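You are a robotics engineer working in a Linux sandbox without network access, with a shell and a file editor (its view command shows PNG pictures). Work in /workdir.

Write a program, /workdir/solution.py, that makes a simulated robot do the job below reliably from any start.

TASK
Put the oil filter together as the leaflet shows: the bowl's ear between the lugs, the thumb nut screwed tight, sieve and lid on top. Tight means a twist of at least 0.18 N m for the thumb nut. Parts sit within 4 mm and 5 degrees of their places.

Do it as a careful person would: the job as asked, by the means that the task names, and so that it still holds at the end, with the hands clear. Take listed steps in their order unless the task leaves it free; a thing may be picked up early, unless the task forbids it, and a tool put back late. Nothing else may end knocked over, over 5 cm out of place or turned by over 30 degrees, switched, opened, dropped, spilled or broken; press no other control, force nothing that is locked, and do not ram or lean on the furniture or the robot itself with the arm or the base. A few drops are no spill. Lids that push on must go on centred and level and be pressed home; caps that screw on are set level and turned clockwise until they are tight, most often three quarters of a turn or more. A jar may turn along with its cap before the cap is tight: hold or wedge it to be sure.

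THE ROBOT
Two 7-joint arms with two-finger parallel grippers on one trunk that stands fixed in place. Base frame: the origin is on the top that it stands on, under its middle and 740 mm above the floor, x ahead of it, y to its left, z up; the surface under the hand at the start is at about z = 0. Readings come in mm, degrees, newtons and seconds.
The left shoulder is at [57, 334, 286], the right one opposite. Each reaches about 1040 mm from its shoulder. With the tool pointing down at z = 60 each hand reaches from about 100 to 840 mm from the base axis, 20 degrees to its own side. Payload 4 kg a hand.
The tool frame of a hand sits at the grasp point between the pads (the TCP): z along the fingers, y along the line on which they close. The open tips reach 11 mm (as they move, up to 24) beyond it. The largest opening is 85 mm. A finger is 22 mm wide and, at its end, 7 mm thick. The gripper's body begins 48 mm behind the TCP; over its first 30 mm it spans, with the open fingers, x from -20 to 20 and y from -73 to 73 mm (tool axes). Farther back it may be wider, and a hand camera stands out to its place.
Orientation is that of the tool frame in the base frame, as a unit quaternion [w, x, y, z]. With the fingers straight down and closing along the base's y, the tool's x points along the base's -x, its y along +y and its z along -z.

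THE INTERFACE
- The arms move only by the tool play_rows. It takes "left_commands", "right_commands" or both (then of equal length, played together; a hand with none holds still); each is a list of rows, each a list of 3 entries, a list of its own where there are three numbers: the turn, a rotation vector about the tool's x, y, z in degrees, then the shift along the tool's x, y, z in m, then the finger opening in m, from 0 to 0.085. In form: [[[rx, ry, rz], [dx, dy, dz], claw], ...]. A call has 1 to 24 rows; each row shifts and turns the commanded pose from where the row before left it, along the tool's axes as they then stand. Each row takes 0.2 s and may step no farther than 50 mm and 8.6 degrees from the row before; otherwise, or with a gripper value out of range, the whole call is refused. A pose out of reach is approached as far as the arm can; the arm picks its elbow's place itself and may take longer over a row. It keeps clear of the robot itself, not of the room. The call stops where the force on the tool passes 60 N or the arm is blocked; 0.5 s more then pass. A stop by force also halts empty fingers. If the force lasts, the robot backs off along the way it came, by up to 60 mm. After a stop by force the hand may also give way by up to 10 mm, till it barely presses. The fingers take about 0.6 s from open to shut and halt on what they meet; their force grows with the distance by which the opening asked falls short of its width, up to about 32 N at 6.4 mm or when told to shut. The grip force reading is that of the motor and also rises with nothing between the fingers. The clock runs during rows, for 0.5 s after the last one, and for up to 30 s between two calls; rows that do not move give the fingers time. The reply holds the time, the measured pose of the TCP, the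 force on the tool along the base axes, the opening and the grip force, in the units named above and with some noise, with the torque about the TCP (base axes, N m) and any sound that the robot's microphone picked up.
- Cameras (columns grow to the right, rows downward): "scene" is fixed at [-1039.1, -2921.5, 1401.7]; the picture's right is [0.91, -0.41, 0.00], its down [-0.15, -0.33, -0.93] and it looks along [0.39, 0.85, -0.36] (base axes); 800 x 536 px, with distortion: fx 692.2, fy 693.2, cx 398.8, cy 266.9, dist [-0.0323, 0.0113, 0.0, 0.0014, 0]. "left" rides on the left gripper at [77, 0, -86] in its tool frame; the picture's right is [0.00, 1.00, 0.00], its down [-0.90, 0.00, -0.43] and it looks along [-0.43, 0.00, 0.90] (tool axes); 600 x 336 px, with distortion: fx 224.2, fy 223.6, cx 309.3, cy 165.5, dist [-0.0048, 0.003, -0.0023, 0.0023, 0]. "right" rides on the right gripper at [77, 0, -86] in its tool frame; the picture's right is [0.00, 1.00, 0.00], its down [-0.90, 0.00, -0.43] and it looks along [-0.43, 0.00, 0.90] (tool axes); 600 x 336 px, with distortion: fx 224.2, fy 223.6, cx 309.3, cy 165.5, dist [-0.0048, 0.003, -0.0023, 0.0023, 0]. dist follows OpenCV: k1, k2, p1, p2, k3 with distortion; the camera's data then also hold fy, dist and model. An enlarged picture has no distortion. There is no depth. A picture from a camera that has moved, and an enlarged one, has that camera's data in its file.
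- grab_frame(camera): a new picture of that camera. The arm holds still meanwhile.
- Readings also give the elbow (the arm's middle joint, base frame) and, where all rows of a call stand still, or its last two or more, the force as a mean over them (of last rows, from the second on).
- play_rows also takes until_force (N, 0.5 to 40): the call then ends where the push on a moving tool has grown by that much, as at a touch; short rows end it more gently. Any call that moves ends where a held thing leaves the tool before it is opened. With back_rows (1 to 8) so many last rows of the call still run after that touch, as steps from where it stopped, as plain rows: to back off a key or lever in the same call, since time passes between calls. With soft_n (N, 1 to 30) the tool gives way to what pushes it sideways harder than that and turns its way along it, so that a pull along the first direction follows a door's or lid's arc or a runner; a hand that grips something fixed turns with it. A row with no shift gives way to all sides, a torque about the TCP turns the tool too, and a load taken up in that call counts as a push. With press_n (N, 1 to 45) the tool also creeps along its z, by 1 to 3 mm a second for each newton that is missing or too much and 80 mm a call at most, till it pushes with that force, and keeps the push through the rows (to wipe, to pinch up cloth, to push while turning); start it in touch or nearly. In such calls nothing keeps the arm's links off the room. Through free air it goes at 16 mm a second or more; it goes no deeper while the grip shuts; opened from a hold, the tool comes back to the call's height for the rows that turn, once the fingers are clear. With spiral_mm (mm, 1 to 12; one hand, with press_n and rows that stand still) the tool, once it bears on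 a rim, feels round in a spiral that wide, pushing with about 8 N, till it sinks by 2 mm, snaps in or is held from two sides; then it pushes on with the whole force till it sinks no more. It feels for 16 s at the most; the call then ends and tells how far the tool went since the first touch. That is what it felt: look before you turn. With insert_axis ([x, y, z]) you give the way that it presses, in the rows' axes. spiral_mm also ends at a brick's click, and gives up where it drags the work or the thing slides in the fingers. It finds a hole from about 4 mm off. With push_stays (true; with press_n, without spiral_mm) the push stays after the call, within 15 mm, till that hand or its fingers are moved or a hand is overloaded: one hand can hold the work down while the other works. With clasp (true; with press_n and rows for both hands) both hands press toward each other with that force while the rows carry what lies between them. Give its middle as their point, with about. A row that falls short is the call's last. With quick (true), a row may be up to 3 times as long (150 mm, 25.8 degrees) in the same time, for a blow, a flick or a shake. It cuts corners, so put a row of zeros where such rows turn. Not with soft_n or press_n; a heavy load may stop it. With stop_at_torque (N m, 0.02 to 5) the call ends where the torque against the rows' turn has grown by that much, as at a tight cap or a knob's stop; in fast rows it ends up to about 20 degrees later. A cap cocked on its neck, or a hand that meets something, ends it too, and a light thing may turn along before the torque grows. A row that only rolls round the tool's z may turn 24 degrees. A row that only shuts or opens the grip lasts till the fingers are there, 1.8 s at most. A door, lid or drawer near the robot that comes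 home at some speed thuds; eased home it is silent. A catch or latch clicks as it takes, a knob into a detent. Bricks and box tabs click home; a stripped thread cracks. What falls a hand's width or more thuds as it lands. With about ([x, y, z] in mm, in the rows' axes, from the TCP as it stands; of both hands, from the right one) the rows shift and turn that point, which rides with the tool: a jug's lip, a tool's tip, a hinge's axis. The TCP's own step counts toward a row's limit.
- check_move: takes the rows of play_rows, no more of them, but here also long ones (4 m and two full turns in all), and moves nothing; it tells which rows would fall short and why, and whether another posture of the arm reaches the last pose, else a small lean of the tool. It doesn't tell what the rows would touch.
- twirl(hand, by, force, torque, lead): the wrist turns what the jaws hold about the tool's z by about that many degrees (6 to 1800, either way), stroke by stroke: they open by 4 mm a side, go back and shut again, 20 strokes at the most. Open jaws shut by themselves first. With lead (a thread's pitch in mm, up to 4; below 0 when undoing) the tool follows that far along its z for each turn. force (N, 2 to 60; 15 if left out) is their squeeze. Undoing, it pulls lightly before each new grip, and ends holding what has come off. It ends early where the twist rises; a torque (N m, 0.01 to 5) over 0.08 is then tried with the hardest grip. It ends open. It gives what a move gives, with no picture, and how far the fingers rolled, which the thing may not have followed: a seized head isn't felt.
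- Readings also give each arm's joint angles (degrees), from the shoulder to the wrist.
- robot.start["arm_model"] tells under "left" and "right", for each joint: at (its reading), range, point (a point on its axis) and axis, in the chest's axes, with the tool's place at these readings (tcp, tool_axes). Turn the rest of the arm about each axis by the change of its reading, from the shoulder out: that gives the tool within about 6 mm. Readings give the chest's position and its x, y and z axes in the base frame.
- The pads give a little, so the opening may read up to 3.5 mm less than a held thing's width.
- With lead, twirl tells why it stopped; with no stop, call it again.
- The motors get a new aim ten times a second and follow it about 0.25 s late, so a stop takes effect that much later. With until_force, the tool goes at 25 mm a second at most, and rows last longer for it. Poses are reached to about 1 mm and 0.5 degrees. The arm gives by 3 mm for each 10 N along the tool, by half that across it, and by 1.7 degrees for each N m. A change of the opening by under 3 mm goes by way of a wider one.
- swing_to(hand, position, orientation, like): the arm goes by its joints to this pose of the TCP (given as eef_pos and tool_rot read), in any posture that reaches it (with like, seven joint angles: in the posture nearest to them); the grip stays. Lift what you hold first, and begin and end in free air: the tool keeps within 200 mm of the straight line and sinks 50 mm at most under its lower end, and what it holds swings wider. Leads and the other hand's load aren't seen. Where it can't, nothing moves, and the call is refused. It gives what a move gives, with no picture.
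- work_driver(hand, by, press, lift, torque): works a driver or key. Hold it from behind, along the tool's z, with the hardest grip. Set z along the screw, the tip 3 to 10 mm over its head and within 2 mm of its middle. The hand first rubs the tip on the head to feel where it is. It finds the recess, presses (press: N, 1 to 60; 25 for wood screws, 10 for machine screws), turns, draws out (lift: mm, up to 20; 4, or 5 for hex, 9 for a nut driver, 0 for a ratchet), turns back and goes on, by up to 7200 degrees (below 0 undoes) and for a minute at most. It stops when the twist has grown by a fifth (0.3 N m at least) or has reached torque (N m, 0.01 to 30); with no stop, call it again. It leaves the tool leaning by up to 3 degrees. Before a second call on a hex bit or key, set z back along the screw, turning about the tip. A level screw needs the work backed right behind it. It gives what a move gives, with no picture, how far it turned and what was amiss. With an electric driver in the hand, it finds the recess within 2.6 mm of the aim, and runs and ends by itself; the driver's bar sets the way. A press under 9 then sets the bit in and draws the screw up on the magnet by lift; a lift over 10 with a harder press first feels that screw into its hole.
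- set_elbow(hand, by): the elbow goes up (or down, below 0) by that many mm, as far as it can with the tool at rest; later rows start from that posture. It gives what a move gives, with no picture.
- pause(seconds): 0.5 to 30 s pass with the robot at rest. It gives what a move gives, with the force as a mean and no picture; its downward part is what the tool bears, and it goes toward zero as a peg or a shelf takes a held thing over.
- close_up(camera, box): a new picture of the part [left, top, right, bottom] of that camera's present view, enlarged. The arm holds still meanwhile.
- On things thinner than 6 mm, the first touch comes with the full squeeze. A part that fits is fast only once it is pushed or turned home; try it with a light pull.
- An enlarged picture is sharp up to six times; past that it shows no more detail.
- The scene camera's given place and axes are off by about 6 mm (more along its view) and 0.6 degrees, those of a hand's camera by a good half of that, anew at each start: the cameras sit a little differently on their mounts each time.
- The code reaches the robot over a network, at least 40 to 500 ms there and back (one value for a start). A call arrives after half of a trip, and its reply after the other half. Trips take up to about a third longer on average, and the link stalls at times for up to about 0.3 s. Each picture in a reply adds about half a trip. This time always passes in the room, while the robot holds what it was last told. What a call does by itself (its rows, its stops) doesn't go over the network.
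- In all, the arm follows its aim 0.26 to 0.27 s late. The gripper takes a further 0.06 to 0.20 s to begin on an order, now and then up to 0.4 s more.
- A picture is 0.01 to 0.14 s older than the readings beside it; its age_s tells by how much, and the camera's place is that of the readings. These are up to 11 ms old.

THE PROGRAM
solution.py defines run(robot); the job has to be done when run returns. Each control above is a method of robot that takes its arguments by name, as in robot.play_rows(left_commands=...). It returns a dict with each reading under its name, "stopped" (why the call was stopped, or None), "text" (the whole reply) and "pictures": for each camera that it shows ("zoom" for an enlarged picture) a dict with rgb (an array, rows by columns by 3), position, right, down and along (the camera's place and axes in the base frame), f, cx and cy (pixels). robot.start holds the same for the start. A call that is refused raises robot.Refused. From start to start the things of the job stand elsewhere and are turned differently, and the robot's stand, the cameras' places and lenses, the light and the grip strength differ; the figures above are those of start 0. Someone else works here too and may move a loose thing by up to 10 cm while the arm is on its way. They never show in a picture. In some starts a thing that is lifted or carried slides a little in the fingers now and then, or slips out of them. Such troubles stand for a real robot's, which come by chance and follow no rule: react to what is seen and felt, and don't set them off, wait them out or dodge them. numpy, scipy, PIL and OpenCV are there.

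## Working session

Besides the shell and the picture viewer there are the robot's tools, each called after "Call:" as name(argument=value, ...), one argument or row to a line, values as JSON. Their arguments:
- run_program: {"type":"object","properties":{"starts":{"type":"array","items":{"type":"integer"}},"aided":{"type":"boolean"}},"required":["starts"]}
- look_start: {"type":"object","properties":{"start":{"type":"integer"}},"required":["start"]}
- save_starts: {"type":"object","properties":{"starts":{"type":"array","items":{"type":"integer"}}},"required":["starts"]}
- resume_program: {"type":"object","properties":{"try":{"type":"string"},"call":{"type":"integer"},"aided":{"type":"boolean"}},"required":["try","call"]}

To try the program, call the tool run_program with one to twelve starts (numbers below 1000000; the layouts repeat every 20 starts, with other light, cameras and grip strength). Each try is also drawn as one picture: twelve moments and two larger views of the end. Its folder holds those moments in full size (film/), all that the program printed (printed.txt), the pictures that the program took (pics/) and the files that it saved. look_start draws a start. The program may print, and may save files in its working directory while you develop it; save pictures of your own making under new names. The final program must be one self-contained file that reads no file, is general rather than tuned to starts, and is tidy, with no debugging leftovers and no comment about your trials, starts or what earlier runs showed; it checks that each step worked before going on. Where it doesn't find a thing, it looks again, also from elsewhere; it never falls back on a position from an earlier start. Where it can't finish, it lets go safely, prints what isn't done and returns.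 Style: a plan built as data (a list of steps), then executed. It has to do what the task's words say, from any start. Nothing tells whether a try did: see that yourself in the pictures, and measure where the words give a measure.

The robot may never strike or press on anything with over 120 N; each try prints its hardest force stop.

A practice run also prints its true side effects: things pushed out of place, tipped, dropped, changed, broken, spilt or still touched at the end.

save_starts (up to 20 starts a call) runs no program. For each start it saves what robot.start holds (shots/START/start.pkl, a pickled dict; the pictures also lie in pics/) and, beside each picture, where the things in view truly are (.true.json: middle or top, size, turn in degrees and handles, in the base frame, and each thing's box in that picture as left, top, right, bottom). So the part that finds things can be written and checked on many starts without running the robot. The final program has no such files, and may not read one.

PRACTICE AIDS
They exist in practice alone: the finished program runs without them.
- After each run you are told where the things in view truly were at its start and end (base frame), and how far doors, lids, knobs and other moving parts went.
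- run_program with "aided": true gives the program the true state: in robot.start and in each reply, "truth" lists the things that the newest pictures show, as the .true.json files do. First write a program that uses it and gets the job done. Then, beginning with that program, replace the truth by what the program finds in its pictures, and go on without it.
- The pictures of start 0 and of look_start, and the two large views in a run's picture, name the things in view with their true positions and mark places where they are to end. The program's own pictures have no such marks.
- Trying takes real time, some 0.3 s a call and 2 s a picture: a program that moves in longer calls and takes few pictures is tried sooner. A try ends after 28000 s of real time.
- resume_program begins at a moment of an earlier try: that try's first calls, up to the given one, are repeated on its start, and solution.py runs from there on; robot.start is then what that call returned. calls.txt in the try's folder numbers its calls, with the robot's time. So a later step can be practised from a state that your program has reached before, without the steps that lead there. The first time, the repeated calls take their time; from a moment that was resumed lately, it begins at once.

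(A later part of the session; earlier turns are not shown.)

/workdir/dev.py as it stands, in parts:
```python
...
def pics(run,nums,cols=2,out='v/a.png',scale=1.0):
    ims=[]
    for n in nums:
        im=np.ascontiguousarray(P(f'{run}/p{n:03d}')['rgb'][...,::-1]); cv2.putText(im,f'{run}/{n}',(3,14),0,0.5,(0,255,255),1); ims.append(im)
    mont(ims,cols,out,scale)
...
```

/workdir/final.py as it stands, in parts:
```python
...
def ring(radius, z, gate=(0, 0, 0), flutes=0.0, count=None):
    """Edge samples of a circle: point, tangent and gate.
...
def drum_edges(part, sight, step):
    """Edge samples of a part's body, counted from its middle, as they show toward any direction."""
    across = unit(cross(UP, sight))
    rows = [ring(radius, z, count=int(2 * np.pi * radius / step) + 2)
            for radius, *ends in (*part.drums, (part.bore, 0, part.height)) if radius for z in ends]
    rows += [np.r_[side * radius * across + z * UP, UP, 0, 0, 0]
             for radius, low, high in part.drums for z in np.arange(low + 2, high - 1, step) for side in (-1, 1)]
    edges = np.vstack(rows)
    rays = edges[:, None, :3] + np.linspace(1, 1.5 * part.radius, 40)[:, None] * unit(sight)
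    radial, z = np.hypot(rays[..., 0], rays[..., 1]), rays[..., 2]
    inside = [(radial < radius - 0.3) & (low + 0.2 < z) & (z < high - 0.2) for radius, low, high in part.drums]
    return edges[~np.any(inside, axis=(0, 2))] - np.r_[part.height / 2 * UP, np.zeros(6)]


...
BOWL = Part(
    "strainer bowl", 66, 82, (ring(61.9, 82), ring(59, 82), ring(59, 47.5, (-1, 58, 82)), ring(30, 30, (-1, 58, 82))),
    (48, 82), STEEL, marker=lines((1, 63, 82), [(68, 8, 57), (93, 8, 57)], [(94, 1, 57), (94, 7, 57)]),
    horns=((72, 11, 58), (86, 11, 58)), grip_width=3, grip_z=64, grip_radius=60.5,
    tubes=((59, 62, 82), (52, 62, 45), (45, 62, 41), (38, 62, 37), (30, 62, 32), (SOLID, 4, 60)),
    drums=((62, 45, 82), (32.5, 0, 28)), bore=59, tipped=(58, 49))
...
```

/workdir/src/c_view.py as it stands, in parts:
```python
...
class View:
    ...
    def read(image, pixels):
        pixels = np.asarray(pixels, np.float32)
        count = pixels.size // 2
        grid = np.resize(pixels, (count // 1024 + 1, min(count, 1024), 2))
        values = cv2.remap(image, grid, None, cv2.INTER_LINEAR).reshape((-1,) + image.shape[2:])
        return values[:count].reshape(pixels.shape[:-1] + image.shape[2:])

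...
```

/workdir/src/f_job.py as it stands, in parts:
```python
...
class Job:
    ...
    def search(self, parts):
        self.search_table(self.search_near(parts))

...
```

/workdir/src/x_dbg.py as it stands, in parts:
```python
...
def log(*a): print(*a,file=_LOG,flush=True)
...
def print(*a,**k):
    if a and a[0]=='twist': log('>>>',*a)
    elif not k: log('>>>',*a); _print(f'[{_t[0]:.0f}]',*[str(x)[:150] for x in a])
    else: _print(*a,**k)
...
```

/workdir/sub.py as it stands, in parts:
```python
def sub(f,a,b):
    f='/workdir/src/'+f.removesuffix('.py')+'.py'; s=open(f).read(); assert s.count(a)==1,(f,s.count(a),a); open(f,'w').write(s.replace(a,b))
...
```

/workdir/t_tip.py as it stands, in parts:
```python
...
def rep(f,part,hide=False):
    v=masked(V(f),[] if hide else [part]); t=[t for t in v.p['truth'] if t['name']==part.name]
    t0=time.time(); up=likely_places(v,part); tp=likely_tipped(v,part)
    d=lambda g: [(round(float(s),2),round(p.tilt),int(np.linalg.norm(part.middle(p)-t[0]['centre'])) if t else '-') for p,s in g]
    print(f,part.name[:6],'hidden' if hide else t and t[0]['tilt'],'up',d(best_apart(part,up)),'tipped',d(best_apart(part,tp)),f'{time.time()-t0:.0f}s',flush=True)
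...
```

```bash
cd /workdir && sed -n 1,380p src/f_job.py
```

```text
# ----------------------------------------------------------------------- job

@dataclass(frozen=True)
class Joint:
    """How a part goes onto its base."""
    part: Part
    base: Part
    seat: float          # its height over the base's underside, once in place
    entry: float         # its height over the seat when it first meets its guide
    spiral: float = 0.0  # how far it may feel round for its guide
    press: float = 0.0   # the force with which it is pressed home


# Where to look from: hand, place on the table, distance and lean.
STATIONS = (("right", (430, -130), 450, 25), ("right", (190, -130), 480, 0),
            ("left", (430, 380), 450, 25), ("left", (190, 380), 480, 0),
            ("right", (330, 100), 420, 25), ("right", (560, -250), 400, 25), ("right", (300, -330), 400, 10),
            ("left", (160, 100), 420, 10), ("left", (520, 560), 420, 25), ("left", (320, 600), 420, 15))
# Views of the lid from which a camera's mount is found: roll, lean, distance, and angles aside and up.
MOUNT_VIEWS = ((-120, 0, 280, 0, 15), (-45, 0, 310, -30, 20), (0, -15, 310, 0, 15), (0, 20, 270, 0, 0),
               (45, 0, 310, 30, 20), (120, 0, 280, 0, 15))
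# Where the middle of a fallen part may be: in the bowl, and round a guess.
IN_BOWL = np.array([point for point in np.mgrid[-54:55:4.5, -54:55:4.5, 35:91:5].reshape(3, -1).T
                    if np.hypot(*point[:2]) < max(46, point[2] - 30)])
NEARBY = np.mgrid[-21:22:3.5, -21:22:3.5, -15:21:5].reshape(3, -1).T
GOOD_SUPPORT = 0.55
APPROACH_SLACK, RELEASE_SLACK = 12.0, 8.0  # by how much the fingers open beyond a part's width
THREADED = 12.0                            # how far a part is to be on its guide before it is let go
TWIST_AIM, TWIST_LEAST = 0.30, 0.24        # N m as read; tight is 0.18, the rest allows for the noise


def upright(part, hold):
    """A hold with the part's own turn left out, unless that turn matters."""
    if part.marker is not None:
        return hold
    return Pose(hold.at, align(-UP, hold.axis) @ hanging(0))


class Job:
    def __init__(self, robot):
        readings = dict(robot.start)
        self.room = Room()
        self.arms = {side: Arm(robot, side, readings, self.room) for side in SHOULDERS}
        self.arm = self.arms["right"]  # the one at work; the other one rests
        self.failed_grasps = []
        self.disturbed = set()         # parts that the fingers have been at, and that may lie any way up

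    # ------------------------------------------------------------- moving

    def travel(self, goal, arm=None):
        """Go to a pose, over whatever lies on the way."""
        arm = arm or self.arm
        arm.lift_elbow()
        outline = arm.outline()
        poses = round_posts(arm.course(goal), outline)
        heights = np.array([pose.at[2] + self.room.headway(pose.place(outline), arm.load) for pose in poses])
        heights = np.minimum(np.maximum.accumulate(heights), np.maximum.accumulate(heights[::-1])[::-1])
        heights = np.max([heights, np.r_[heights[1:], 0], np.r_[0, heights[:-1]]], axis=0)
        arm.move(*[pose.raised(height - pose.at[2]) for pose, height in zip(poses, heights)], goal)

    def rest(self, arm):
        if np.linalg.norm(arm.pose.at - arm.rest.at) > 30:
            self.travel(arm.rest, arm)
        if arm.wound_up:
            arm.unwind()

    def use(self, arm):
        for other in self.arms.values():
            if other is not arm or other.wound_up:
                self.rest(other)
        self.arm = arm

    def cost(self, arm, pose, outline, skip=(), ample=15.0):
        strain = arm.strain(pose)
        return strain + self.room.crowding(pose.place(outline), skip, ample) if strain < np.inf else strain

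    def cheapest(self, arm, options, outline, skip=(), ample=15.0):
        """The best of (pose, cost) options once strain and crowding are added; (None, inf) if none will do."""
        best = (None, np.inf)
        for pose, cost in sorted(options, key=lambda option: option[1]):
            if cost < best[1]:
                best = min(best, (pose, cost + self.cost(arm, pose, outline, skip, ample)), key=lambda plan: plan[1])
        return best

    def vantage(self, arm, point, distance, roll=None, lean=15, aside=0, up=10):
        """The best pose from which to see a point, near the roll and lean asked for, and its cost."""
        roll = arm.roll(arm.pose) if roll is None else roll
        options = [(facing(point, distance + farther, arm.outward(point) + turned, leant, aside, up),
                    abs(turned - roll) / 90 + abs(leant - lean) / 20 + farther / 40)
                   for turned in range(-150, 151, 15) for leant in {lean, -15, 0, 15, 25} for farther in (0, 60)]
        return self.cheapest(arm, options, hand_points(85), ample=50)

    def face(self, point, distance, **wishes):
        """Bring a camera to see the point: the working arm's, unless the other one does it far better."""
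        plans = [(*self.vantage(arm, point, distance, **wishes), arm) for arm in self.arms.values()]
        pose, _, arm = min(plans, key=lambda plan: plan[1] + 3 * (plan[2] is not self.arm))
        if pose is None:
            raise Hitch("no camera can be brought to look there")
        self.use(arm)
        arm.grip(85)
        self.travel(pose)

    # ------------------------------------------------------------- seeing

    def view_of(self, part, pose, margin=25.0):
        return self.arm.look(pose.place([0, 0, part.height]), part.radius + margin + 25 * (part.marker is not None))

    def locate(self, view, part, guess, doubt, expected=True):
        """The pose of a standing part, if the picture shows it near the guess; else None.

        Its paint has to agree too, unless the part is expected there and its edges are beyond doubt.
        """
        tilt = 2.0 if part in self.room.pile else 9.0 if part.small or part in self.disturbed else 4.0
        fit = fit_part(view, part, guess, [doubt, doubt, min(doubt, 6), tilt, tilt])
        if fit.support < GOOD_SUPPORT or fit.seen < 0.35:
            return None
        if not (expected and fit.support > 0.65 or painted_as(view, part, fit.pose.at[None], fit.pose.axes[None])[0]):
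            return None
        if fit.pose.tilt < (3.5 if part.small else 2.5):
            fit = fit_part(view, part, fit.pose.levelled(part.height), [0.5, 0.5, 1, 0, 0])
        if part.marker is not None:
            turned = fit_spin(view, part, fit.pose)
            if turned.support > 0.4 and turned.seen > 0.5:
                return turned.pose
        return fit.pose

    def examine(self, part, middles):
        """The pose of a part that may lie any way up near one of these points, or None."""
        point, views = middles.mean(0), []
        for roll in (-120, -40, 40, 120):
            self.face(point, 200 + part.radius, roll=roll, lean=0)
            view = self.arm.look(point, max(part.radius, 28) + 36)
            if gap(point, self.room.places[POT].at) < 50 + part.radius and point[2] > 60:
                for other in self.room.pile:
                    view.hide_edges(other, self.room.places[other])
            else:
                self.room.mask(view, skip=[part, LID])
            if view.sees(view.project(middles)).mean() > 0.6:
                views.append(view)
            if len(views) == 3:
                break
        return fit_any_way(views, part, middles) if len(views) > 1 else None

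    def confirm(self, part, guess, score):
        """The part's pose if a closer look bears the guess out, else None."""
        pose, disturbed = None, part in self.disturbed
        if score > 0.25 and guess.tilt < 15 and not (part.small and disturbed):
            pose = self.locate(self.view_of(part, guess), part, guess, 6, expected=False)
        if pose is None and disturbed and score > 0.15:
            pose = self.examine(part, part.middle(guess) + NEARBY)
        return pose

    def spot(self, parts):
        """Look for the parts from where the hand is; returns those that are still missing."""
        view, missing = self.arm.look(), []
        self.room.leaflet = self.room.leaflet or fit_leaflet(view)
        aloft = {part: pose.at[2] for part, pose in self.room.places.items()
                 if part in parts and pose.at[2] > 35 and not part.small}
        self.room.mask(view, skip=[*parts, *(self.room.pile if aloft else ()), *([LID] if self.disturbed else ())])
        for part in parts:
            heights = {aloft[part]} if part in self.room.pile[1:] else {aloft.get(part, 4.0), 4.0}
            guesses = [guess for height in heights for guess in likely_places(view, part, height)]
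            if part in self.disturbed and part.tipped:
                guesses += likely_tipped(view, part)
            for guess, score in best_apart(part, guesses):
                pose = self.confirm(part, guess, score)
                if pose:
                    self.room.put(part, pose)
                    view.hide_part(part, pose)
                    break
            else:
                missing.append(part)
        return missing

    def search_near(self, parts):
        """Look for the parts round their last places; returns those that are still missing."""
        for part, roll in product([part for part in parts if part in self.room.places], (-60, 60)):
            if part in parts:
                self.face(self.room.places[part].at, 380, roll=roll)
                parts = self.spot(parts)
        return parts

    def search_table(self, parts):
        for side, place, distance, lean in STATIONS:
            if not parts and self.room.leaflet:
                break
            self.use(self.arms[side])
            self.arm.grip(85)
            self.travel(facing(np.r_[place, 0.0], distance, 0, lean))
            parts = self.spot(parts)
        if parts or not self.room.leaflet:
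            raise Hitch("can't find the " + ", ".join([part.name for part in parts] or ["leaflet"]))

    def search(self, parts):
        self.search_table(self.search_near(parts))

    def study(self, part, distance=210, **wishes):
        """Look at a part from close by and note its pose; returns the picture."""
        for _ in range(3):
            guess = self.room.places[part]
            self.face(guess.place([0, 0, part.height]), distance + part.radius, **wishes)
            view = self.view_of(part, guess, margin=35)
            pose = self.locate(view, part, guess, 6)
            if pose:
                self.room.put(part, pose)
                return view
            self.search([part])
        raise Hitch(f"can't make out the {part.name}")

    def calibrate(self, side):
        """Find how a hand's camera sits on its mount, from several views of the lid."""
        arm, sightings = self.arms[side], []
        self.use(arm)
        guess = self.room.places[LID]
        for roll, lean, distance, aside, up in MOUNT_VIEWS:
            pose = self.vantage(arm, guess.raised(10).at, distance, roll, lean, aside, up)[0]
            if pose:
                self.travel(pose)
                view = arm.look(guess.raised(10).at, 80)
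                fit = fit_part(view, LID, guess, [8, 8, 8, 2, 2])
                if fit.support > 0.7 and fit.seen > 0.6:
                    sightings.append((view, fit.pose))
        mount, miss = fit_mount(sightings, LID.edges[0]) if len(sightings) >= 5 else (None, np.inf)
        if miss > 1.2:
            self.search([LID])
            raise Hitch("the views of the lid don't agree")
        arm.mount = mount
        self.room.put(LID, self.locate(sightings[-1][0], LID, guess, 6) or guess)

    # ------------------------------------------------------------ picking

    def seat(self, joint, height=0.0):
        """The pose of a part at this height over its seat."""
        return self.room.places[joint.base].raised(joint.seat + height)

    def best_spin(self, arm, joint, hold, roll=None):
        """The part's turn on its base that suits the hand best, and its cost."""
        part = joint.part
        outline, best = hand_points(part.grip_width + RELEASE_SLACK), (0, np.inf)
        for spin in [0] if part.marker is not None else range(0, 360, 15):
            low, high = (self.seat(joint, height).spun(spin) @ hold.inverse()
                         for height in (max(joint.entry - THREADED, 0), joint.entry + 70))
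            cost = 0 if roll is None else abs(arm.roll(low) - roll) / 150
            if cost < best[1]:
                cost += self.cost(arm, low, outline, [part], ample=6) + self.cost(arm, high, outline, [part], ample=40)
                best = (spin, cost) if cost < best[1] else best
        return best

    def grasps(self, part):
        """All the ways of taking a part as it lies, each with a cost for what is unhandy in it."""
        pose = self.room.places[part]
        outline, ground = hand_points(part.grip_width + APPROACH_SLACK), part.ground(pose)
        for heading, lean in product(range(0, 360, 15), (0, 10, -10, 20, -20, 30, -30)):
            axes = align(UP, pose.axis) @ hanging(heading + bearing(pose.axis) * (pose.tilt > 15), lean)
            for side in (-1, 1) if part.grip_radius else (0,):
                tips = (pose.place([0, 0, part.grip_z + 9 * abs(np.sin(np.radians(lean)))])
                        + side * part.grip_radius * axes[:, 1])
                grasp = Pose(tips - tip_reach(part.grip_width) * axes[:, 2], axes)
                cost = abs(lean) / 6 + 30 * abs(axes[2, 1])  # closing uphill would topple a part that leans
                if part.marker is not None and pose.tilt < 15:
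                    ear = grasp.local(pose.place([85, 0, 0]))
                    cost += np.hypot(ear[0] - 65, ear[1]) / 50
                if grasp.place(outline)[:, 2].min() > ground:
                    yield grasp, cost + 2 * self.failures(part, grasp)

    def failures(self, part, grasp):
        """How often a grasp like this one has failed."""
        return sum(failed is part and angle_between(grasp.axes[:, 0], other.axes[:, 0]) < 40
                   for failed, other in self.failed_grasps)

    def plan_grasp(self, joint, view=None):
        """The arm and the grasp that are best for taking the part and for setting it in place."""
        part, pose = joint.part, self.room.places[joint.part]
        outline, placing = hand_points(part.grip_width + APPROACH_SLACK), {}
        options, best = sorted(self.grasps(part), key=lambda option: option[1]), (None, None, np.inf)
        for arm in sorted(self.arms.values(), key=lambda arm: gap(arm.shoulder, pose.at)):
            for grasp, cost in options:
                cost += (0.3 + 1.5 * bool(view)) * (arm is not self.arm) + gap(arm.shoulder, pose.at) / 500
                if cost < best[2]:
                    cost += abs(arm.roll(grasp)) / 300 + self.cost(arm, grasp, outline, [part])
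                if cost < best[2]:
                    cost += arm.strain(grasp.raised(90))
                    cost += 40 * clutter(view, part, grasp) if view and part.grip_z < 8 else 0
                if cost < best[2]:
                    hold = upright(part, grasp.inverse() @ pose)
                    key = (arm, *np.round(hold.at), *np.round(hold.axes[0], 2))
                    if key not in placing:
                        placing[key] = self.best_spin(arm, joint, hold)[1]
                    best = min(best, (arm, grasp, cost + placing[key]), key=lambda plan: plan[2])
        if best[0] is None:
            raise Hitch(f"no hand can get at the {part.name}")
        return best[:2]

    def check_hold(self):
        """Find how the part sits in the fingers."""
        arm, part = self.arm, self.arm.load
        view = self.view_of(part, arm.pose @ arm.hold, margin=12)
        guess = view.tool @ arm.hold
        frame = align(-view.tool.axis, guess.axis) @ view.tool.axes
        for doubt in (1, 3):
            fit = fit_part(view, part, guess, [2 * doubt, 0.7 * doubt, 2 * doubt, 1.5, 3 * doubt], frame)
            if fit.support > GOOD_SUPPORT:
                break
        if fit.support < 0.4:
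            raise Hitch(f"the {part.name} doesn't sit right in the fingers")
        pose = fit.pose
        if part.marker is not None:
            turned = fit_spin(view, part, pose, within=12)
            pose = turned.pose if turned.support > 0.45 and turned.seen > 0.4 else pose
        arm.hold = upright(part, view.tool.inverse() @ pose)

    def hover(self, joint):
        """Bring a hand over the part and look once more; returns the grasp."""
        part = joint.part
        self.use(min(self.arms.values(), key=lambda arm: gap(arm.shoulder, self.room.places[part].at)
                     + 100 * (arm is not self.arm)))
        view = self.study(part)
        view.hide_part(part, self.room.places[part])
        for _ in range(3):
            arm, grasp = self.plan_grasp(joint, view)
            before = self.room.places[part]
            self.use(arm)
            arm.grip(85)
            self.travel(grasp.raised(part.height - part.grip_z + 45))
            pose = self.locate(self.view_of(part, before), part, before, 2)
            if pose is None or gap(pose.at, before.at) > 6:
                self.failed_grasps.append((part, grasp))
                raise Hitch(f"the {part.name} is no longer where it was")
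            self.room.put(part, pose)
            if angle_between(pose.axis, before.axis) < 6:
                break
        return Pose(pose.at, align(before.axis, pose.axis)) @ grasp.shifted(-before.at)

    def take(self, part, grasp, width):
        """Come down on the part with the fingers ajar, close them on this width and lift it a little."""
        arm = self.arm
        self.disturbed.add(part)
        self.failed_grasps.append((part, grasp))
        if arm.feel(grasp):
            if np.linalg.norm(arm.pose.at - grasp.at) > 4.5:
                raise Hitch(f"the fingers met something beside the {part.name}")
            arm.move(arm.pose.raised(2.5 + tip_reach(width) - tip_reach(arm.opening)))
        arm.grip(0)
        if not -min(4, width / 2) < arm.width - width < 4:
            raise Hitch(f"the fingers missed the {part.name}")
        self.failed_grasps.pop()
        arm.load, arm.hold = part, arm.pose.inverse() @ self.room.places[part]
        arm.move(arm.pose.raised(20), step=10)

    def pick(self, joint):
        grasp, part = self.hover(joint), joint.part
        self.arm.grip(part.grip_width + APPROACH_SLACK)
        self.arm.move(grasp.raised(part.height - part.grip_z + 10))
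        self.take(part, grasp, part.grip_width)
        self.check_hold()

    # ------------------------------------------------------------ placing

    def over_seat(self, joint, spin, height):
        """The tool pose that holds the part at this height over its seat."""
        return self.seat(joint, height).spun(spin) @ self.arm.hold.inverse()

    def lookout(self, joint, spin):
        """A pose from which the camera sees the base past the held part."""
        arm, part, base = self.arm, joint.part, joint.base
        over = self.over_seat(joint, spin, base.height + (34 if base is POT else 22) - joint.seat)
        middle, options = self.seat(joint).at, []
        for side in [0] if part.small else [np.sign(arm.hold.at[1])] if part.grip_radius else [-1, 1]:
            for turned in range(-120, 121, 20):
                for higher in (0, 50):
                    aside = over.shifted(side * 135 * level(bearing(over.axes[:, 1])) - middle)
                    options.append((Pose(middle + higher * UP).spun(turned) @ aside, abs(turned) / 40 + higher / 100))
        pose, _ = self.cheapest(arm, options, arm.outline(), [part], ample=20)
        if pose is None:
            raise Hitch(f"there is no room to look past the {part.name}")
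        return pose

    def sight_base(self, joint, spin):
        """Carry the part to its base, and find the base anew."""
        arm, base = self.arm, joint.base
```

```bash
cd /workdir && sed -n 380,700p src/f_job.py; cat src/x_dbg.py src/y_drop.py; cat t_tip.py t_tip2.py dev.py sub.py lg.sh
```

```text
        arm, base = self.arm, joint.base
        for _ in range(4):
            guess = self.room.places[base]
            self.travel(self.lookout(joint, spin))
            self.check_hold()
            view = self.view_of(base, guess, margin=15)
            view.hide_part(joint.part, view.tool @ arm.hold)
            pose = self.locate(view, base, guess, 4)
            if pose:
                self.room.put(base, pose)
                return
            view = arm.look()
            view.hide_part(joint.part, view.tool @ arm.hold)
            places = [place for place, score in likely_places(view, base, guess.at[2])
                      if score > 0.12 and gap(place.at, guess.at) < 150]
            if places:
                self.room.put(base, Pose(places[0].at, guess.axes))
        raise Hitch(f"can't see the {base.name} past the {joint.part.name}")

    def line_up(self, joint, spin):
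        """Hold the part just over its guide; returns whether the way there was free."""
        arm, base = self.arm, joint.base
        self.travel(self.over_seat(joint, spin, joint.entry + 25))
        if arm.feel(self.over_seat(joint, spin, joint.entry + 5), step=5):
            return False
        for _ in range(3):
            if joint.part.small:
                view = self.view_of(base, self.room.places[base], margin=8)
                view.hide_part(joint.part, view.tool @ arm.hold)
                pose = self.locate(view, base, self.room.places[base], 1.5)
                if pose is None:
                    return False
                self.room.put(base, pose)
            self.check_hold()
            start, goal = arm.pose, self.over_seat(joint, spin, joint.entry + 5)
            arm.move(goal)
            if gap(start.at, goal.at) < 1.5:
                break
        return True

    def insert(self, joint, spin):
        """Lower the part onto its guide; returns whether it went on."""
        arm, part = self.arm, joint.part
        lowest, enough = -4.0, 2.5
        if joint.entry > 20:  # it slides down the rest of the stud by itself; the knuckles stay out of the bowl
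            hand = self.room.places[BOWL].local(
                self.over_seat(joint, spin, 0).place(hand_points(part.grip_width + RELEASE_SLACK)))
            too_wide = hand[np.hypot(hand[:, 0], hand[:, 1]) > BOWL.bore - 3]
            lowest = np.clip(BOWL.height + 3 - too_wide[:, 2].min(), lowest, joint.entry - THREADED)
            enough = joint.entry - THREADED / 2

        def is_on():
            return (arm.pose @ arm.hold).at[2] - self.seat(joint).at[2] < enough

        arm.feel(self.over_seat(joint, spin, lowest), step=1.5)
        if joint.spiral and not is_on():
            arm.play([STILL] * 3, press_n=8, spiral_mm=joint.spiral)
            if part is NUT:
                self.check_hold()
        return is_on()

    def place(self, joint):
        arm, part = self.arm, joint.part
        spin, cost = self.best_spin(arm, joint, arm.hold, 130 if part is NUT else arm.roll(arm.pose))
        if cost == np.inf:
            raise Hitch(f"the {part.name} can't be set in place as it is held")
        for offset in (0, 2, -2, 0, 4, -4):  # an ear that has met a lug is tried to either side
            self.sight_base(joint, spin)
            if self.line_up(joint, spin + offset) and self.insert(joint, spin + offset):
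                break
            arm.move(arm.pose.raised(20), step=10)
        else:
            raise Hitch(f"the {part.name} won't go on")
        if joint.press:
            arm.play([STILL] * 5, press_n=joint.press)
        if part is NUT:
            self.stroke((arm.pose @ arm.hold).at)
        arm.release(part.grip_width + RELEASE_SLACK)
        self.room.places[part] = self.seat(joint)
        arm.move(arm.pose.raised(45), step=15)

    def is_home(self, joint, pose):
        seat = self.seat(joint)
        return (np.linalg.norm(pose.at - seat.at) < 6 and abs(pose.at[2] - seat.at[2]) < 3 and pose.tilt < 2.5
                and (joint.part.marker is None or abs(wrap(pose.spin - seat.spin)) < 8))

    def sits(self, joint, agree=any):
        """Whether the part is seen in its place; a small one in any or in all of three views."""
        part = joint.part
        if part.small:
            return agree(shows_face(self.study(BOWL, distance=170, roll=roll, lean=0), part, self.seat(joint))
                         for roll in (None, -70, 70))
        self.study(part)
        return self.is_home(joint, self.room.places[part])

    def assemble(self, joint):
        part = joint.part
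        if not (part in self.disturbed and self.recover(joint)):
            self.pick(joint)
            self.place(joint)
            if not self.sits(joint):
                raise Hitch(f"the {part.name} isn't in its place")
        self.disturbed.discard(part)
        self.room.add_to_pile(part)

    # ------------------------------------------------------ after a mishap

    def rim_grasps(self, part):
        """The ways of taking a small part by its rim, however it lies; those that help to right it cost less."""
        pose, (radius, low, high) = self.room.places[part], part.drums[0]
        outline, ground = hand_points(2 * radius), part.ground(pose)
        for angle in range(0, 360, 15):
            across = align(UP, pose.axis) @ level(bearing(pose.axis) + angle)
            for lean in range(-60, 61, 10) if abs(across[2]) < 0.2 else ():
                axes = align(level(bearing(across)), across) @ hanging(bearing(across) + 90, lean)
                nearest = (pose.place([0, 0, (low + high) / 2])
                           - (high - low) / 2 * abs(pose.axis @ axes[:, 2]) * axes[:, 2])
                for depth, shift in product((2.5, 5, 10), (0, -4, 4, -8, 8)):
                    grasp = Pose(nearest + axes @ [shift, 0, depth - tip_reach(2 * radius)], axes)
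                    if grasp.place(outline)[:, 2].min() > ground + 1:
                        yield grasp, (angle_between(-grasp.axis, pose.axis) / 20 + 8 / depth + abs(shift) / 8
                                      + 10 * abs(across[2]) + 2 * self.failures(part, grasp))

    def set_upright(self, part):
        """Take a part that lies askew or in the bowl, and put it on the table as upright as can be."""
        pose, plans = self.room.places[part], []
        ways = [(self.grasps, part.grip_width, pose.axis)] * int(pose.tilt < 70)
        ways += [(self.rim_grasps, 2 * part.drums[0][0], UP)] * part.small
        for (grasps, width, approach), arm in product(ways, self.arms.values()):
            outline = np.vstack([hand_points(width), hand_points(width + RELEASE_SLACK)])
            grasp, cost = self.cheapest(arm, grasps(part), outline, [part], ample=6)
            plans.append((cost + (arm is not self.arm), arm, grasp, width, approach))
        cost, arm, grasp, width, approach = min(plans, key=lambda plan: plan[0], default=[np.inf] * 5)
        if cost == np.inf:
            raise Hitch(f"no hand can get at the {part.name} as it lies")
        self.use(arm)
        arm.grip(width + (RELEASE_SLACK if part.small else 2 * APPROACH_SLACK))
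        self.travel(grasp.shifted(approach * (part.radius + 15 if approach is UP else part.height - part.grip_z + 15)))
        self.take(part, grasp, width)
        self.let_go()

    def find_again(self, joint):
        """Find a part that may have fallen; returns whether it is in its place."""
        part = joint.part
        missing = self.search_near([part])
        if missing and part.small:
            self.study(BOWL)
            pose = self.examine(part, self.room.places[BOWL].place(IN_BOWL))
            if np.linalg.norm(pose.at - self.seat(joint).at) < 4.5 if pose else self.sits(joint, all):
                self.room.put(part, self.seat(joint))
                return True
            if pose:
                self.room.put(part, pose)
                return False
        self.search_table(missing)
        return not part.small and np.linalg.norm(self.room.places[part].at - self.seat(joint).at) < 6 and self.sits(joint)

    def recover(self, joint):
        """Returns whether a part is in its place after a hitch. If not, it is left fit to be picked."""
        part = joint.part
        for _ in range(4):
            if self.find_again(joint):
                return True
            pose = self.room.places[part]
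            if pose.tilt < 15 and not (part.small and pose.at[2] > 35):
                return False
            self.set_upright(part)
        raise Hitch(f"the {part.name} won't stand upright")

    # ----------------------------------------------------------- screwing

    def stroke(self, axis):
        """Turn the held nut clockwise till the wrist nears its stop; returns why it stopped sooner, or None."""
        arm, start = self.arm, self.arm.pose
        goals = [Pose(axis).spun(-turned) @ start.shifted(-axis) for turned in np.arange(8, arm.roll(start) + 136, 8)]
        return arm.follow(goals, press_n=8, stop_at_torque=0.12)

    def snug(self):
        """Turn the seated nut on in small steps; returns the greatest twist that the wrist felt."""
        arm, twist = self.arm, 0.0
        for _ in range(int(min(arm.roll(arm.pose) + 150, 80) // 4)):
            arm.play([([0, 0, 2], np.zeros(3))] * 2 + [STILL] * 2, press_n=8)
            twist = max(twist, arm.reading("wrist_torque")[2])
            if twist > TWIST_AIM:
                break
        return twist

    def tighten(self):
        self.study(BOWL)
        top = self.room.places[BOWL].place([0, 0, 77.5])
        self.use(min(self.arms.values(),
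                     key=lambda arm: arm.strain(Pose(top, hanging(arm.outward(top)))) + 0.5 * (arm is not self.arm)))
        arm = self.arm
        arm.grip(NUT.grip_width + APPROACH_SLACK)
        self.travel(Pose(top + 40 * UP, hanging(arm.outward(top) + 135)))
        bowl = self.locate(self.view_of(BOWL, self.room.places[BOWL], margin=0), BOWL, self.room.places[BOWL], 2)
        if bowl is None:
            raise Hitch("the bowl is no longer where it was")
        self.room.put(BOWL, bowl)
        grasp = Pose([*bowl.at[:2], top[2]], arm.pose.axes)
        if arm.feel(grasp, step=4):
            raise Hitch("the fingers met something on their way to the nut")
        twists = [0.0]
        for _ in range(14):
            arm.grip(0)
            if abs(arm.width - NUT.grip_width) > 3:
                raise Hitch("the fingers missed the nut")
            if self.stroke(arm.pose.at):
                twists.append(self.snug())
            arm.release(NUT.grip_width + APPROACH_SLACK)
            if max(twists) > (TWIST_AIM if len(twists) < 3 else TWIST_LEAST):
                break
            back = 135 - arm.roll(arm.pose)
            arm.play([([0, 0, -back / (back // 24 + 1)], np.zeros(3))] * int(back // 24 + 1))
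            arm.move(grasp)
        else:
            raise Hitch("the nut doesn't come tight")
        arm.move(arm.pose.raised(45), step=15)
        print(f"The nut was tightened to {max(twists):.2f} N m.")

    # ------------------------------------------------------------ the end

    def ways_down(self):
        """Tool poses that stand the held part on a free place of the table; the more upright, the less they cost."""
        arm, outline = self.arm, self.arm.outline()
        outline_margin = 12 * (outline[:, 2] < -30)  # only the part or the fingers may come near the table
        for home, lean, roll in product([arm.load, *self.room.pile[1:]], range(-70, 71, 10), range(-150, 151, 30)):
            spot = self.room.homes[home].at
            turned = Pose([0, 0, 0], hanging(arm.outward(spot) + roll, lean))
            part, heights = turned @ arm.hold, turned.place(outline)[:, 2] - outline_margin
            fall = heights[outline[:, 2] > 0].min() - heights.min()
            yield (turned.shifted(spot - [*part.at[:2], heights.min()]),
                   part.tilt / 10 + abs(lean) / 40 + fall / 3 + abs(roll - arm.roll(arm.pose)) / 200
                   + gap(spot, arm.pose.at) / 300)

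    def set_down(self):
        """Put the held part on the table, or down where it is if no way there is open."""
        arm, part = self.arm, self.arm.load
        for _ in range(3):
            pose, _ = self.cheapest(arm, self.ways_down(), arm.outline(), [part], ample=30)
            with suppress(Hitch):
                if pose:
                    self.travel(pose.raised(15))
                break
            if not arm.load:
                return
        arm.feel(arm.pose.raised(-arm.pose.place(arm.outline())[:, 2].min() - 3), step=3)
        self.room.places[part] = arm.pose @ arm.hold

    def let_go(self):
        """Empty the hand and lift it out of the way."""
        arm = self.arm
        if arm.load:
            self.set_down()
        if arm.opening == 0:
            arm.release(min(arm.width + RELEASE_SLACK, 85))
        arm.move(arm.pose.raised(self.room.headway(arm.pose.place(arm.outline()), None)), step=15)

    def clear_hands(self):
        for arm in self.arms.values():
            self.rest(arm)


# ---------------------------------------------------------------------- plan

PLAN = (
    ("find the lid", Job.search, [LID]),
    ("calibrate the left camera", Job.calibrate, "left"),
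    ("calibrate the right camera", Job.calibrate, "right"),
    ("find the other parts", Job.search, PARTS[1:]),
    ("look at the pot", Job.study, POT),
    ("set the bowl in the pot, its ear between the lugs", Job.assemble, Joint(BOWL, POT, seat=44, entry=12)),
    ("put the felt disc on the stud", Job.assemble, Joint(FELT, BOWL, seat=4, entry=56)),
    ("put the cartridge on the stud", Job.assemble, Joint(CARTRIDGE, BOWL, seat=12, entry=48)),
    ("put the pressure plate on the stud", Job.assemble, Joint(PLATE, BOWL, seat=34, entry=26)),
    ("start the thumb nut on the stud", Job.assemble, Joint(NUT, BOWL, seat=54, entry=6, spiral=3.5)),
    ("screw the thumb nut tight", Job.tighten),
    ("set the sieve on the bowl", Job.assemble, Joint(SIEVE, BOWL, seat=70.5, entry=11.5, spiral=3.5)),
    ("put the lid on", Job.assemble, Joint(LID, SIEVE, seat=18, entry=8, spiral=3.5, press=12)),
    ("take the hands clear", Job.clear_hands),
)
TRIES = 8


def attempt(job, name, action, *arguments):
    """Carry out one step of the plan, afresh after each hitch; returns whether it worked."""
    for count in range(TRIES):
        try:
            if count:
                job.let_go()
            action(job, *arguments)
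            return True
        except Hitch as hitch:
            print(f"{name}: {hitch}")
    return False


def run(robot):
    job = Job(robot)
    for index, step in enumerate(PLAN):
        if not attempt(job, *step):
            with suppress(Hitch):
                job.let_go()
                job.clear_hands()
            print("Not done: " + "; ".join(name for name, *_ in PLAN[index:]))
            return
    print("The oil filter is put together.")


import pickle, time, traceback
np.set_printoptions(suppress=True,precision=2,linewidth=200)
_LOG=open('log.txt','w'); _N=[0]; _T={}; _t=[0]
def log(*a): print(*a,file=_LOG,flush=True)
_print=print
def print(*a,**k):
    if a and a[0]=='twist': log('>>>',*a)
    elif not k: log('>>>',*a); _print(f'[{_t[0]:.0f}]',*[str(x)[:150] for x in a])
    else: _print(*a,**k)
def true_pose(t):
    p={p.name:p for p in PARTS}[t['name']]; c=np.array(t['centre'],float); y=t['yaw']
    c=c-(12.2*level(y) if p is POT else 13.5*level(y) if p is BOWL else 0)-UP*(56 if p is POT else p.height/2)
    return Pose(c,turn([0,0,y]))
def show(f): return f'{f.pose.at.round(2)} tilt {f.pose.tilt:.1f} spin {f.pose.spin:.2f} sup {f.support:.2f} seen {f.seen:.2f}'
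_call=Arm.call
def call(self,name,**k):
    try: r=_call(self,name,**k)
    except Hitch as h: log('REFUSED',h); raise
    _N[0]+=1; _t[0]=r.get('t',_t[0])
    if r.get('pictures'):
        _T.clear(); _T.update({t['name']:t for t in r.get('truth') or []})
        for key,p in r['pictures'].items():
            p=dict(p); p['width']=self.width; p['mount']=self.mount.copy(); p['truth']=r.get('truth'); p['side']=self.side; p['hold']=None if not self.load else (self.load.name,self.hold.at,self.hold.axes)
            pickle.dump(p,open(f'p{_N[0]:03d}.pkl','wb'))
        log(f'  #{_N[0]} {self.side[0]} {name}')
        return r
    o={a:b for a,b in k.items() if 'commands' not in a}; n=sum(len(b) for a,b in k.items() if 'commands' in a)
    log(f'  #{_N[0]} {self.side[0]} {name[:4]} {n} {o or ""} t={r["t"]}',self.pose.at.round(1),f'roll {self.roll(self.pose):.0f} lean {180-self.pose.tilt:.1f} w',self.width,'F',self.reading('wrist_force'),'T',self.reading('wrist_torque'),'J',self.reading('joint angles').round().astype(int),'dE',int(np.linalg.norm(self.reading('elbow')-self.elbow(self.pose.place([0,0,-HAND])))),'' if not r['stopped'] else 'STOP '+r['stopped'][:130],r.get('heard') or '')
    if 'spiral_mm' in k or 'reach' in r['text'] or 'short' in r['text'] or 'sound' in r['text'] or 'hear' in r['text']: log('        text',[l for l in r['text'].split('\n') if not l.startswith(('left_','right_','t:','chest','truth'))][:4])
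    return r
Arm.call=call
_fp=fit_part
def fit_part(view,part,guess,spread,frame=np.eye(3)):
    f=_fp(view,part,guess,spread,frame); t=_T.get(part.name); e=''
    if t: e=f'err {(f.pose.place([0,0,part.height/2])-true_pose(t).raised(part.height/2).at).round(1)} ttilt {t["tilt"]} tyaw {t["yaw"]}'
    log('      fit',part.name,show(f),e); pickle.dump((_N[0],part.name,guess.at,guess.axes,spread,frame,f.pose.at,f.pose.axes,f.support,f.seen,view.free),_FITS); _FITS.flush(); return f
_FITS=open('fits.pkl','wb')
_fs=fit_spin
def fit_spin(view,part,pose,**k):
    f=_fs(view,part,pose,**k); log('      spin',part.name,f'{f.pose.spin:.2f} sup {f.support:.2f} seen {f.seen:.2f}'); return f
_fm=fit_mount
def fit_mount(*a):
    r=_fm(*a); log('      mount',r); return r
def _wrap(name):
    f=getattr(Job,name)
    def g(self,*a,**k):
        t=time.time(); log(f'{name}',*[getattr(getattr(x,'part',x),'name','') for x in a]); r=f(self,*a,**k)
        if name in('insert','sits','stroke','snug','recover'): log('   ->',name,r)
        if name=='plan_grasp': log('   ->',r[0].side,r[1].at,'roll',round(r[0].roll(r[1])),'lean',round(180-r[1].tilt),f'{time.time()-t:.1f}s')
        return r
    setattr(Job,name,g)
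for _n in 'search study hover plan_grasp pick place sight_base line_up insert sits stroke snug let_go recover examine set_upright set_down'.split(): _wrap(_n)

_follow=Arm.follow
def follow(self,goals,step=35.0,**o):
    r=_follow(self,goals,step,**o); m=self.pose.at-goals[-1].at
    if not r: log('        miss',m.round(1),turn_vector(self.pose.axes@goals[-1].axes.T).round(1))
    return r
Arm.follow=follow
_fa=fit_any_way
def fit_any_way(views,part,middles):
    t0=time.time(); p=_fa(views,part,middles); t=_T.get(part.name)
    log('      anyfit',part.name,len(views),None if not p else f'{p.place([0,0,part.height/2]).round(1)} tilt {p.tilt:.0f}','true',t and (t['centre'],t['tilt']),f'{time.time()-t0:.0f}s'); return p

# practice only: let go of one part near the pile, then let the program recover; ends after that part is in place
class _End(Exception): pass
_sb=Job.sight_base; _D={}
_CHOICE=[FELT,CARTRIDGE,PLATE,NUT]; _RANGE=(6,75)
def sight_base(self,joint,spin):
    if not _D:
        rng=np.random.default_rng(int(abs(self.arms['left'].lens['f'])*1000)+int(self.arms['left'].lens['rgb'].sum())%1000)
        _D.update(part=_CHOICE[rng.integers(len(_CHOICE))],d=rng.uniform(*_RANGE))
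    if joint.part is not _D['part'] or _D.get('done'): return _sb(self,joint,spin)
    _D['done']=1
    arm=self.arm; goal=self.lookout(joint,spin); back=unit((arm.pose.at-goal.at)*[1,1,0])
    self.travel(goal.shifted(back*_D['d'])); pose=arm.pose@arm.hold
    arm.release(joint.part.grip_width+6); arm.grip(0)
    self.room.note_fall(joint.part,pose)
    print('DROP',joint.part.name,round(_D['d']),'call',_N[0])
    raise Hitch('dropped on purpose')
Job.sight_base=sight_base
_as=Job.assemble
def assemble(self,joint):
    _as(self,joint)
    if _D.get('done'): print('RECOVERED',joint.part.name); raise _End
PLAN=tuple((n,assemble if a is _as else a,*r) for n,a,*r in PLAN)
_run=run
def run(robot):
    try: _run(robot)
    except _End: pass
exec(open('/workdir/dev.py').read())
exec(open('/workdir/src/e_room.py').read())
def masked(v,skip):
    room=Room(); room.leaflet=None
    for t in v.p['truth']:
        if t['name'] in BYNAME and BYNAME[t['name']] not in skip and t['tilt']<20: room.places[BYNAME[t['name']]]=true_pose(t)
        if 'leaflet' in t['name']: room.leaflet=Pose([t['centre'][0]-98,t['centre'][1],0])
    room.mask(v); return v
def rep(f,part,hide=False):
    v=masked(V(f),[] if hide else [part]); t=[t for t in v.p['truth'] if t['name']==part.name]
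    t0=time.time(); up=likely_places(v,part); tp=likely_tipped(v,part)
    d=lambda g: [(round(float(s),2),round(p.tilt),int(np.linalg.norm(part.middle(p)-t[0]['centre'])) if t else '-') for p,s in g]
    print(f,part.name[:6],'hidden' if hide else t and t[0]['tilt'],'up',d(best_apart(part,up)),'tipped',d(best_apart(part,tp)),f'{time.time()-t0:.0f}s',flush=True)
if __name__=='__main__':
    for n in (103,107): rep(f'024_start122/p{n:03d}',BOWL)
    import re
    def frames(run): return [int(re.search(r'#(\d+)',l).group(1)) for l in open(f'runs/{run}/log.txt') if 'grab_frame' in l]
    for n in frames('024_start124')[:4]+frames('024_start124')[-1:]: rep(f'024_start124/p{n:03d}',CARTRIDGE,n<120)
    for n in frames('024_start131')[-4:]: rep(f'024_start131/p{n:03d}',NUT)
    for run in ('024_start121','024_start127'):
        for n in frames(run)[:4:2]:
            for p in (BOWL,FELT,PLATE,NUT): rep(f'{run}/p{n:03d}',p,True)
exec(open('/workdir/dev.py').read())
src=open('/workdir/src/c_view.py').read(); exec(src[src.index('def fit_any_way'):src.index('def fit_mount')].replace("return pose @ Pose(-part.height / 2 * UP) if score > 0.6 else None","print('score',score); return pose @ Pose(-part.height / 2 * UP)"))
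NEARBY = np.mgrid[-21:22:3.5, -21:22:3.5, -15:21:5].reshape(3, -1).T
views=[V(f'024_start122/p{k:03d}') for k in (100,103,107)]
t=[t for t in views[-1].p['truth'] if t['name']==BOWL.name][0]; print(t)
p=fit_any_way(views,BOWL,np.array([160,643,49.])+NEARBY); print(BOWL.middle(p),p.tilt,p.axis,BOWL.ground(p))
pickle.dump((p.at,p.axes),open('v/tip.pkl','wb'))
ims=[]
for v in views:
    S=3; im=cv2.resize(v.rgb[...,::-1],None,fx=S,fy=S,interpolation=cv2.INTER_CUBIC)
    e=drum_edges(BOWL,(v.camera.at-BOWL.middle(p))@p.axes,3)[:,:3]+41*UP
    px=(v.project(p.place(e))+0.5)*S
    for u,w in px: cv2.circle(im,(int(u),int(w)),1,(0,255,0),-1)
    c=px.mean(0).astype(int); r=int(np.ptp(px,axis=0).max()*0.65); im=cv2.copyMakeBorder(im,r,r,r,r,0)[c[1]:c[1]+2*r,c[0]:c[0]+2*r]; ims.append(cv2.resize(im,(560,560)))
cv2.imwrite('v/a.png',np.hstack(ims))
import pickle,time,glob,sys,json,os
for f in ('a_base','b_parts','c_view'): exec(open(f'/workdir/src/{f}.py').read())
from mont import mont
MR=np.array([-0.02,0.35,-4.22,0.16,-0.19,-0.84]); ML=np.array([-1.2,-2.13,0.76,0.21,0.04,0.17])
def P(f):
    a,b=f.split('/'); return pickle.load(open(glob.glob(f'/workdir/runs/{a}*')[0]+'/'+b+'.pkl','rb'))
def V(f,m=None,w=85):
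    p=P(f); v=View(p,p['mount'] if m is None else m,p.get('width',w)); v.p=p; return v
def draw(v,edges,pose,im=None,col=(0,255,0)):
    if im is None:
        im=v.rgb[...,::-1].copy(); cs,_=cv2.findContours(v.free,cv2.RETR_LIST,cv2.CHAIN_APPROX_SIMPLE); cv2.drawContours(im,cs,-1,(255,0,0),1)
    px=v.project(pose.place(edges[:,:3])); ok=unhidden(v,edges,pose)&v.sees(px)
    for u,w in px[ok]: im[int(round(w)),int(round(u))]=col
    return im
def show(f): return f'{f.pose.at.round(2)} tilt {f.pose.tilt:.1f} spin {f.pose.spin:.2f} sup {f.support:.2f} seen {f.seen:.2f}'
def pics(run,nums,cols=2,out='v/a.png',scale=1.0):
    ims=[]
    for n in nums:
        im=np.ascontiguousarray(P(f'{run}/p{n:03d}')['rgb'][...,::-1]); cv2.putText(im,f'{run}/{n}',(3,14),0,0.5,(0,255,255),1); ims.append(im)
    mont(ims,cols,out,scale)
np.set_printoptions(suppress=True,precision=2,linewidth=170)
BYNAME={p.name:p for p in PARTS}
def true_pose(t):
    p=BYNAME[t['name']]; c=np.array(t['centre'],float); y=t['yaw']
    if p is POT: c=c-12.2*level(y)-UP*56
    elif p is BOWL: c=c-13.5*level(y)-UP*41
    else: c=c-UP*p.height/2
    return Pose(c,turn([0,0,y]))
def dataset():
    M=pickle.load(open('/workdir/mounts.pkl','rb'))
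    for d in sorted(glob.glob('/workdir/runs/015_*')):
        idx,T=pickle.load(open(d+'/idx.pkl','rb')); r=d.split('/')[-1]
        def get(n,cal=True,r=r):
            p=P(f'{r}/p{n:03d}'); return V(f'{r}/p{n:03d}',M[r,p['side']] if cal else np.zeros(6))
        yield r,idx,T,get
def sub(f,a,b):
    f='/workdir/src/'+f.removesuffix('.py')+'.py'; s=open(f).read(); assert s.count(a)==1,(f,s.count(a),a); open(f,'w').write(s.replace(a,b))
def between(f,a,b,new):
    f='/workdir/src/'+f.removesuffix('.py')+'.py'; s=open(f).read(); i=s.index(a); j=s.index(b,i) if b else len(s); open(f,'w').write(s[:i]+new+s[j:])
#!/bin/bash
# lg.sh RUN 'from-pattern' N [occurrence]
f=$(ls -d /workdir/runs/$1*| head -1)/log.txt
n=$(grep -n -- "$2" $f | sed -n "${4:-1}p" | cut -d: -f1)
tail -n +$n $f | head -n $3 | sed -e "s/{'until_force': 5.0}/UF/; s/stopped in row/row/; s/ ttilt/ tt/; s/charcoal //; s/strainer //; s/pressure //; s/  */ /g" | cut -c1-150
```

```bash
cd /workdir && python3 - <<'E'
from sub import *
sub('c_view' if False else 'b_parts','''    rows = [ring(radius, z, count=int(2 * np.pi * radius / step) + 2)
            for radius, *ends in (*part.drums, (part.bore, 0, part.height)) if radius for z in ends]
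''','''    bore = (part.bore, 0, part.height) if part.small else (part.bore, part.height)
    rows = [ring(radius, z, count=int(2 * np.pi * radius / step) + 2)
            for radius, *ends in (*part.drums, bore) if radius for z in ends]
''')
E
cat > t_tip3.py <<'E'
exec(open('/workdir/t_tip.py').read().split("if __name__")[0])
for n in (103,107): rep(f'024_start122/p{n:03d}',BOWL)
import re
def frames(run): return [int(re.search(r'#(\d+)',l).group(1)) for l in open(f'runs/{run}/log.txt') if 'grab_frame' in l]
print(frames('024_start122'))
for n in frames('024_start122')[-8:]: rep(f'024_start122/p{n:03d}',BOWL)
E
timeout 500 python3 t_tip3.py; python3 -c "
exec(open('dev.py').read()); pics('024_start122',[103,107],2)"
```

```text
024_start122/p103 strain 58 up [(0.15, 0, 123), (0.13, 0, 306), (0.12, 0, 463)] tipped [(0.2, 58, 217), (0.19, 58, 155), (0.18, 58, 301)] 10s
024_start122/p107 strain 58 up [(0.17, 0, 118), (0.14, 0, 307), (0.14, 0, 105)] tipped [(0.19, 58, 29), (0.19, 58, 16), (0.19, 58, 291)] 11s
[7, 42, 50, 54, 59, 81, 103, 107, 111, 113, 117, 119, 123, 126, 129, 132, 135, 137, 143, 146, 149, 151, 155, 158, 162, 166, 169, 172, 175, 177, 183, 186, 190, 192, 196, 198, 202, 208, 211, 214, 217, 219, 225, 229, 232, 235, 239, 241, 245, 252, 255, 258, 261, 263, 269, 273, 276, 279, 283, 285, 290, 297, 300, 303, 306, 308, 314, 318, 321, 324, 329, 331, 335, 342, 345, 348, 351, 353]
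024_start122/p329 strain 58 up [(0.19, 0, 620), (0.18, 0, 705), (0.16, 0, 465)] tipped [(0.57, 58, 528), (0.37, 58, 501), (0.33, 58, 566)] 15s
024_start122/p331 strain 58 up [(0.23, 0, 37), (0.17, 0, 483), (0.17, 0, 664)] tipped [(0.52, 58, 511), (0.49, 58, 489), (0.29, 58, 541)] 18s
024_start122/p335 strain 58 up [(0.17, 0, 742), (0.15, 0, 659), (0.14, 0, 437)] tipped [(0.54, 58, 759), (0.41, 58, 779), (0.32, 58, 741)] 18s
024_start122/p342 strain 58 up [(0.28, 0, 785), (0.25, 0, 1156), (0.2, 0, 1235)] tipped [(0.39, 58, 827), (0.33, 58, 749), (0.32, 58, 693)] 16s
024_start122/p345 strain 58 up [(0.22, 0, 1136), (0.19, 0, 1113), (0.18, 0, 994)] tipped [(0.27, 58, 1159), (0.23, 58, 1185), (0.23, 58, 1159)] 15s
024_start122/p348 strain 58 up [(0.18, 0, 658), (0.16, 0, 535), (0.13, 0, 247)] tipped [(0.32, 58, 752), (0.23, 58, 736), (0.21, 58, 571)] 15s
024_start122/p351 strain 58 up [(0.19, 0, 411), (0.17, 0, 485), (0.17, 0, 590)] tipped [(0.22, 58, 527), (0.19, 58, 546), (0.17, 58, 520)] 9s
024_start122/p353 strain 58 up [(0.16, 0, 469), (0.13, 0, 439), (0.13, 0, 140)] tipped [(0.25, 58, 363), (0.24, 58, 21), (0.24, 58, 306)] 12s
```

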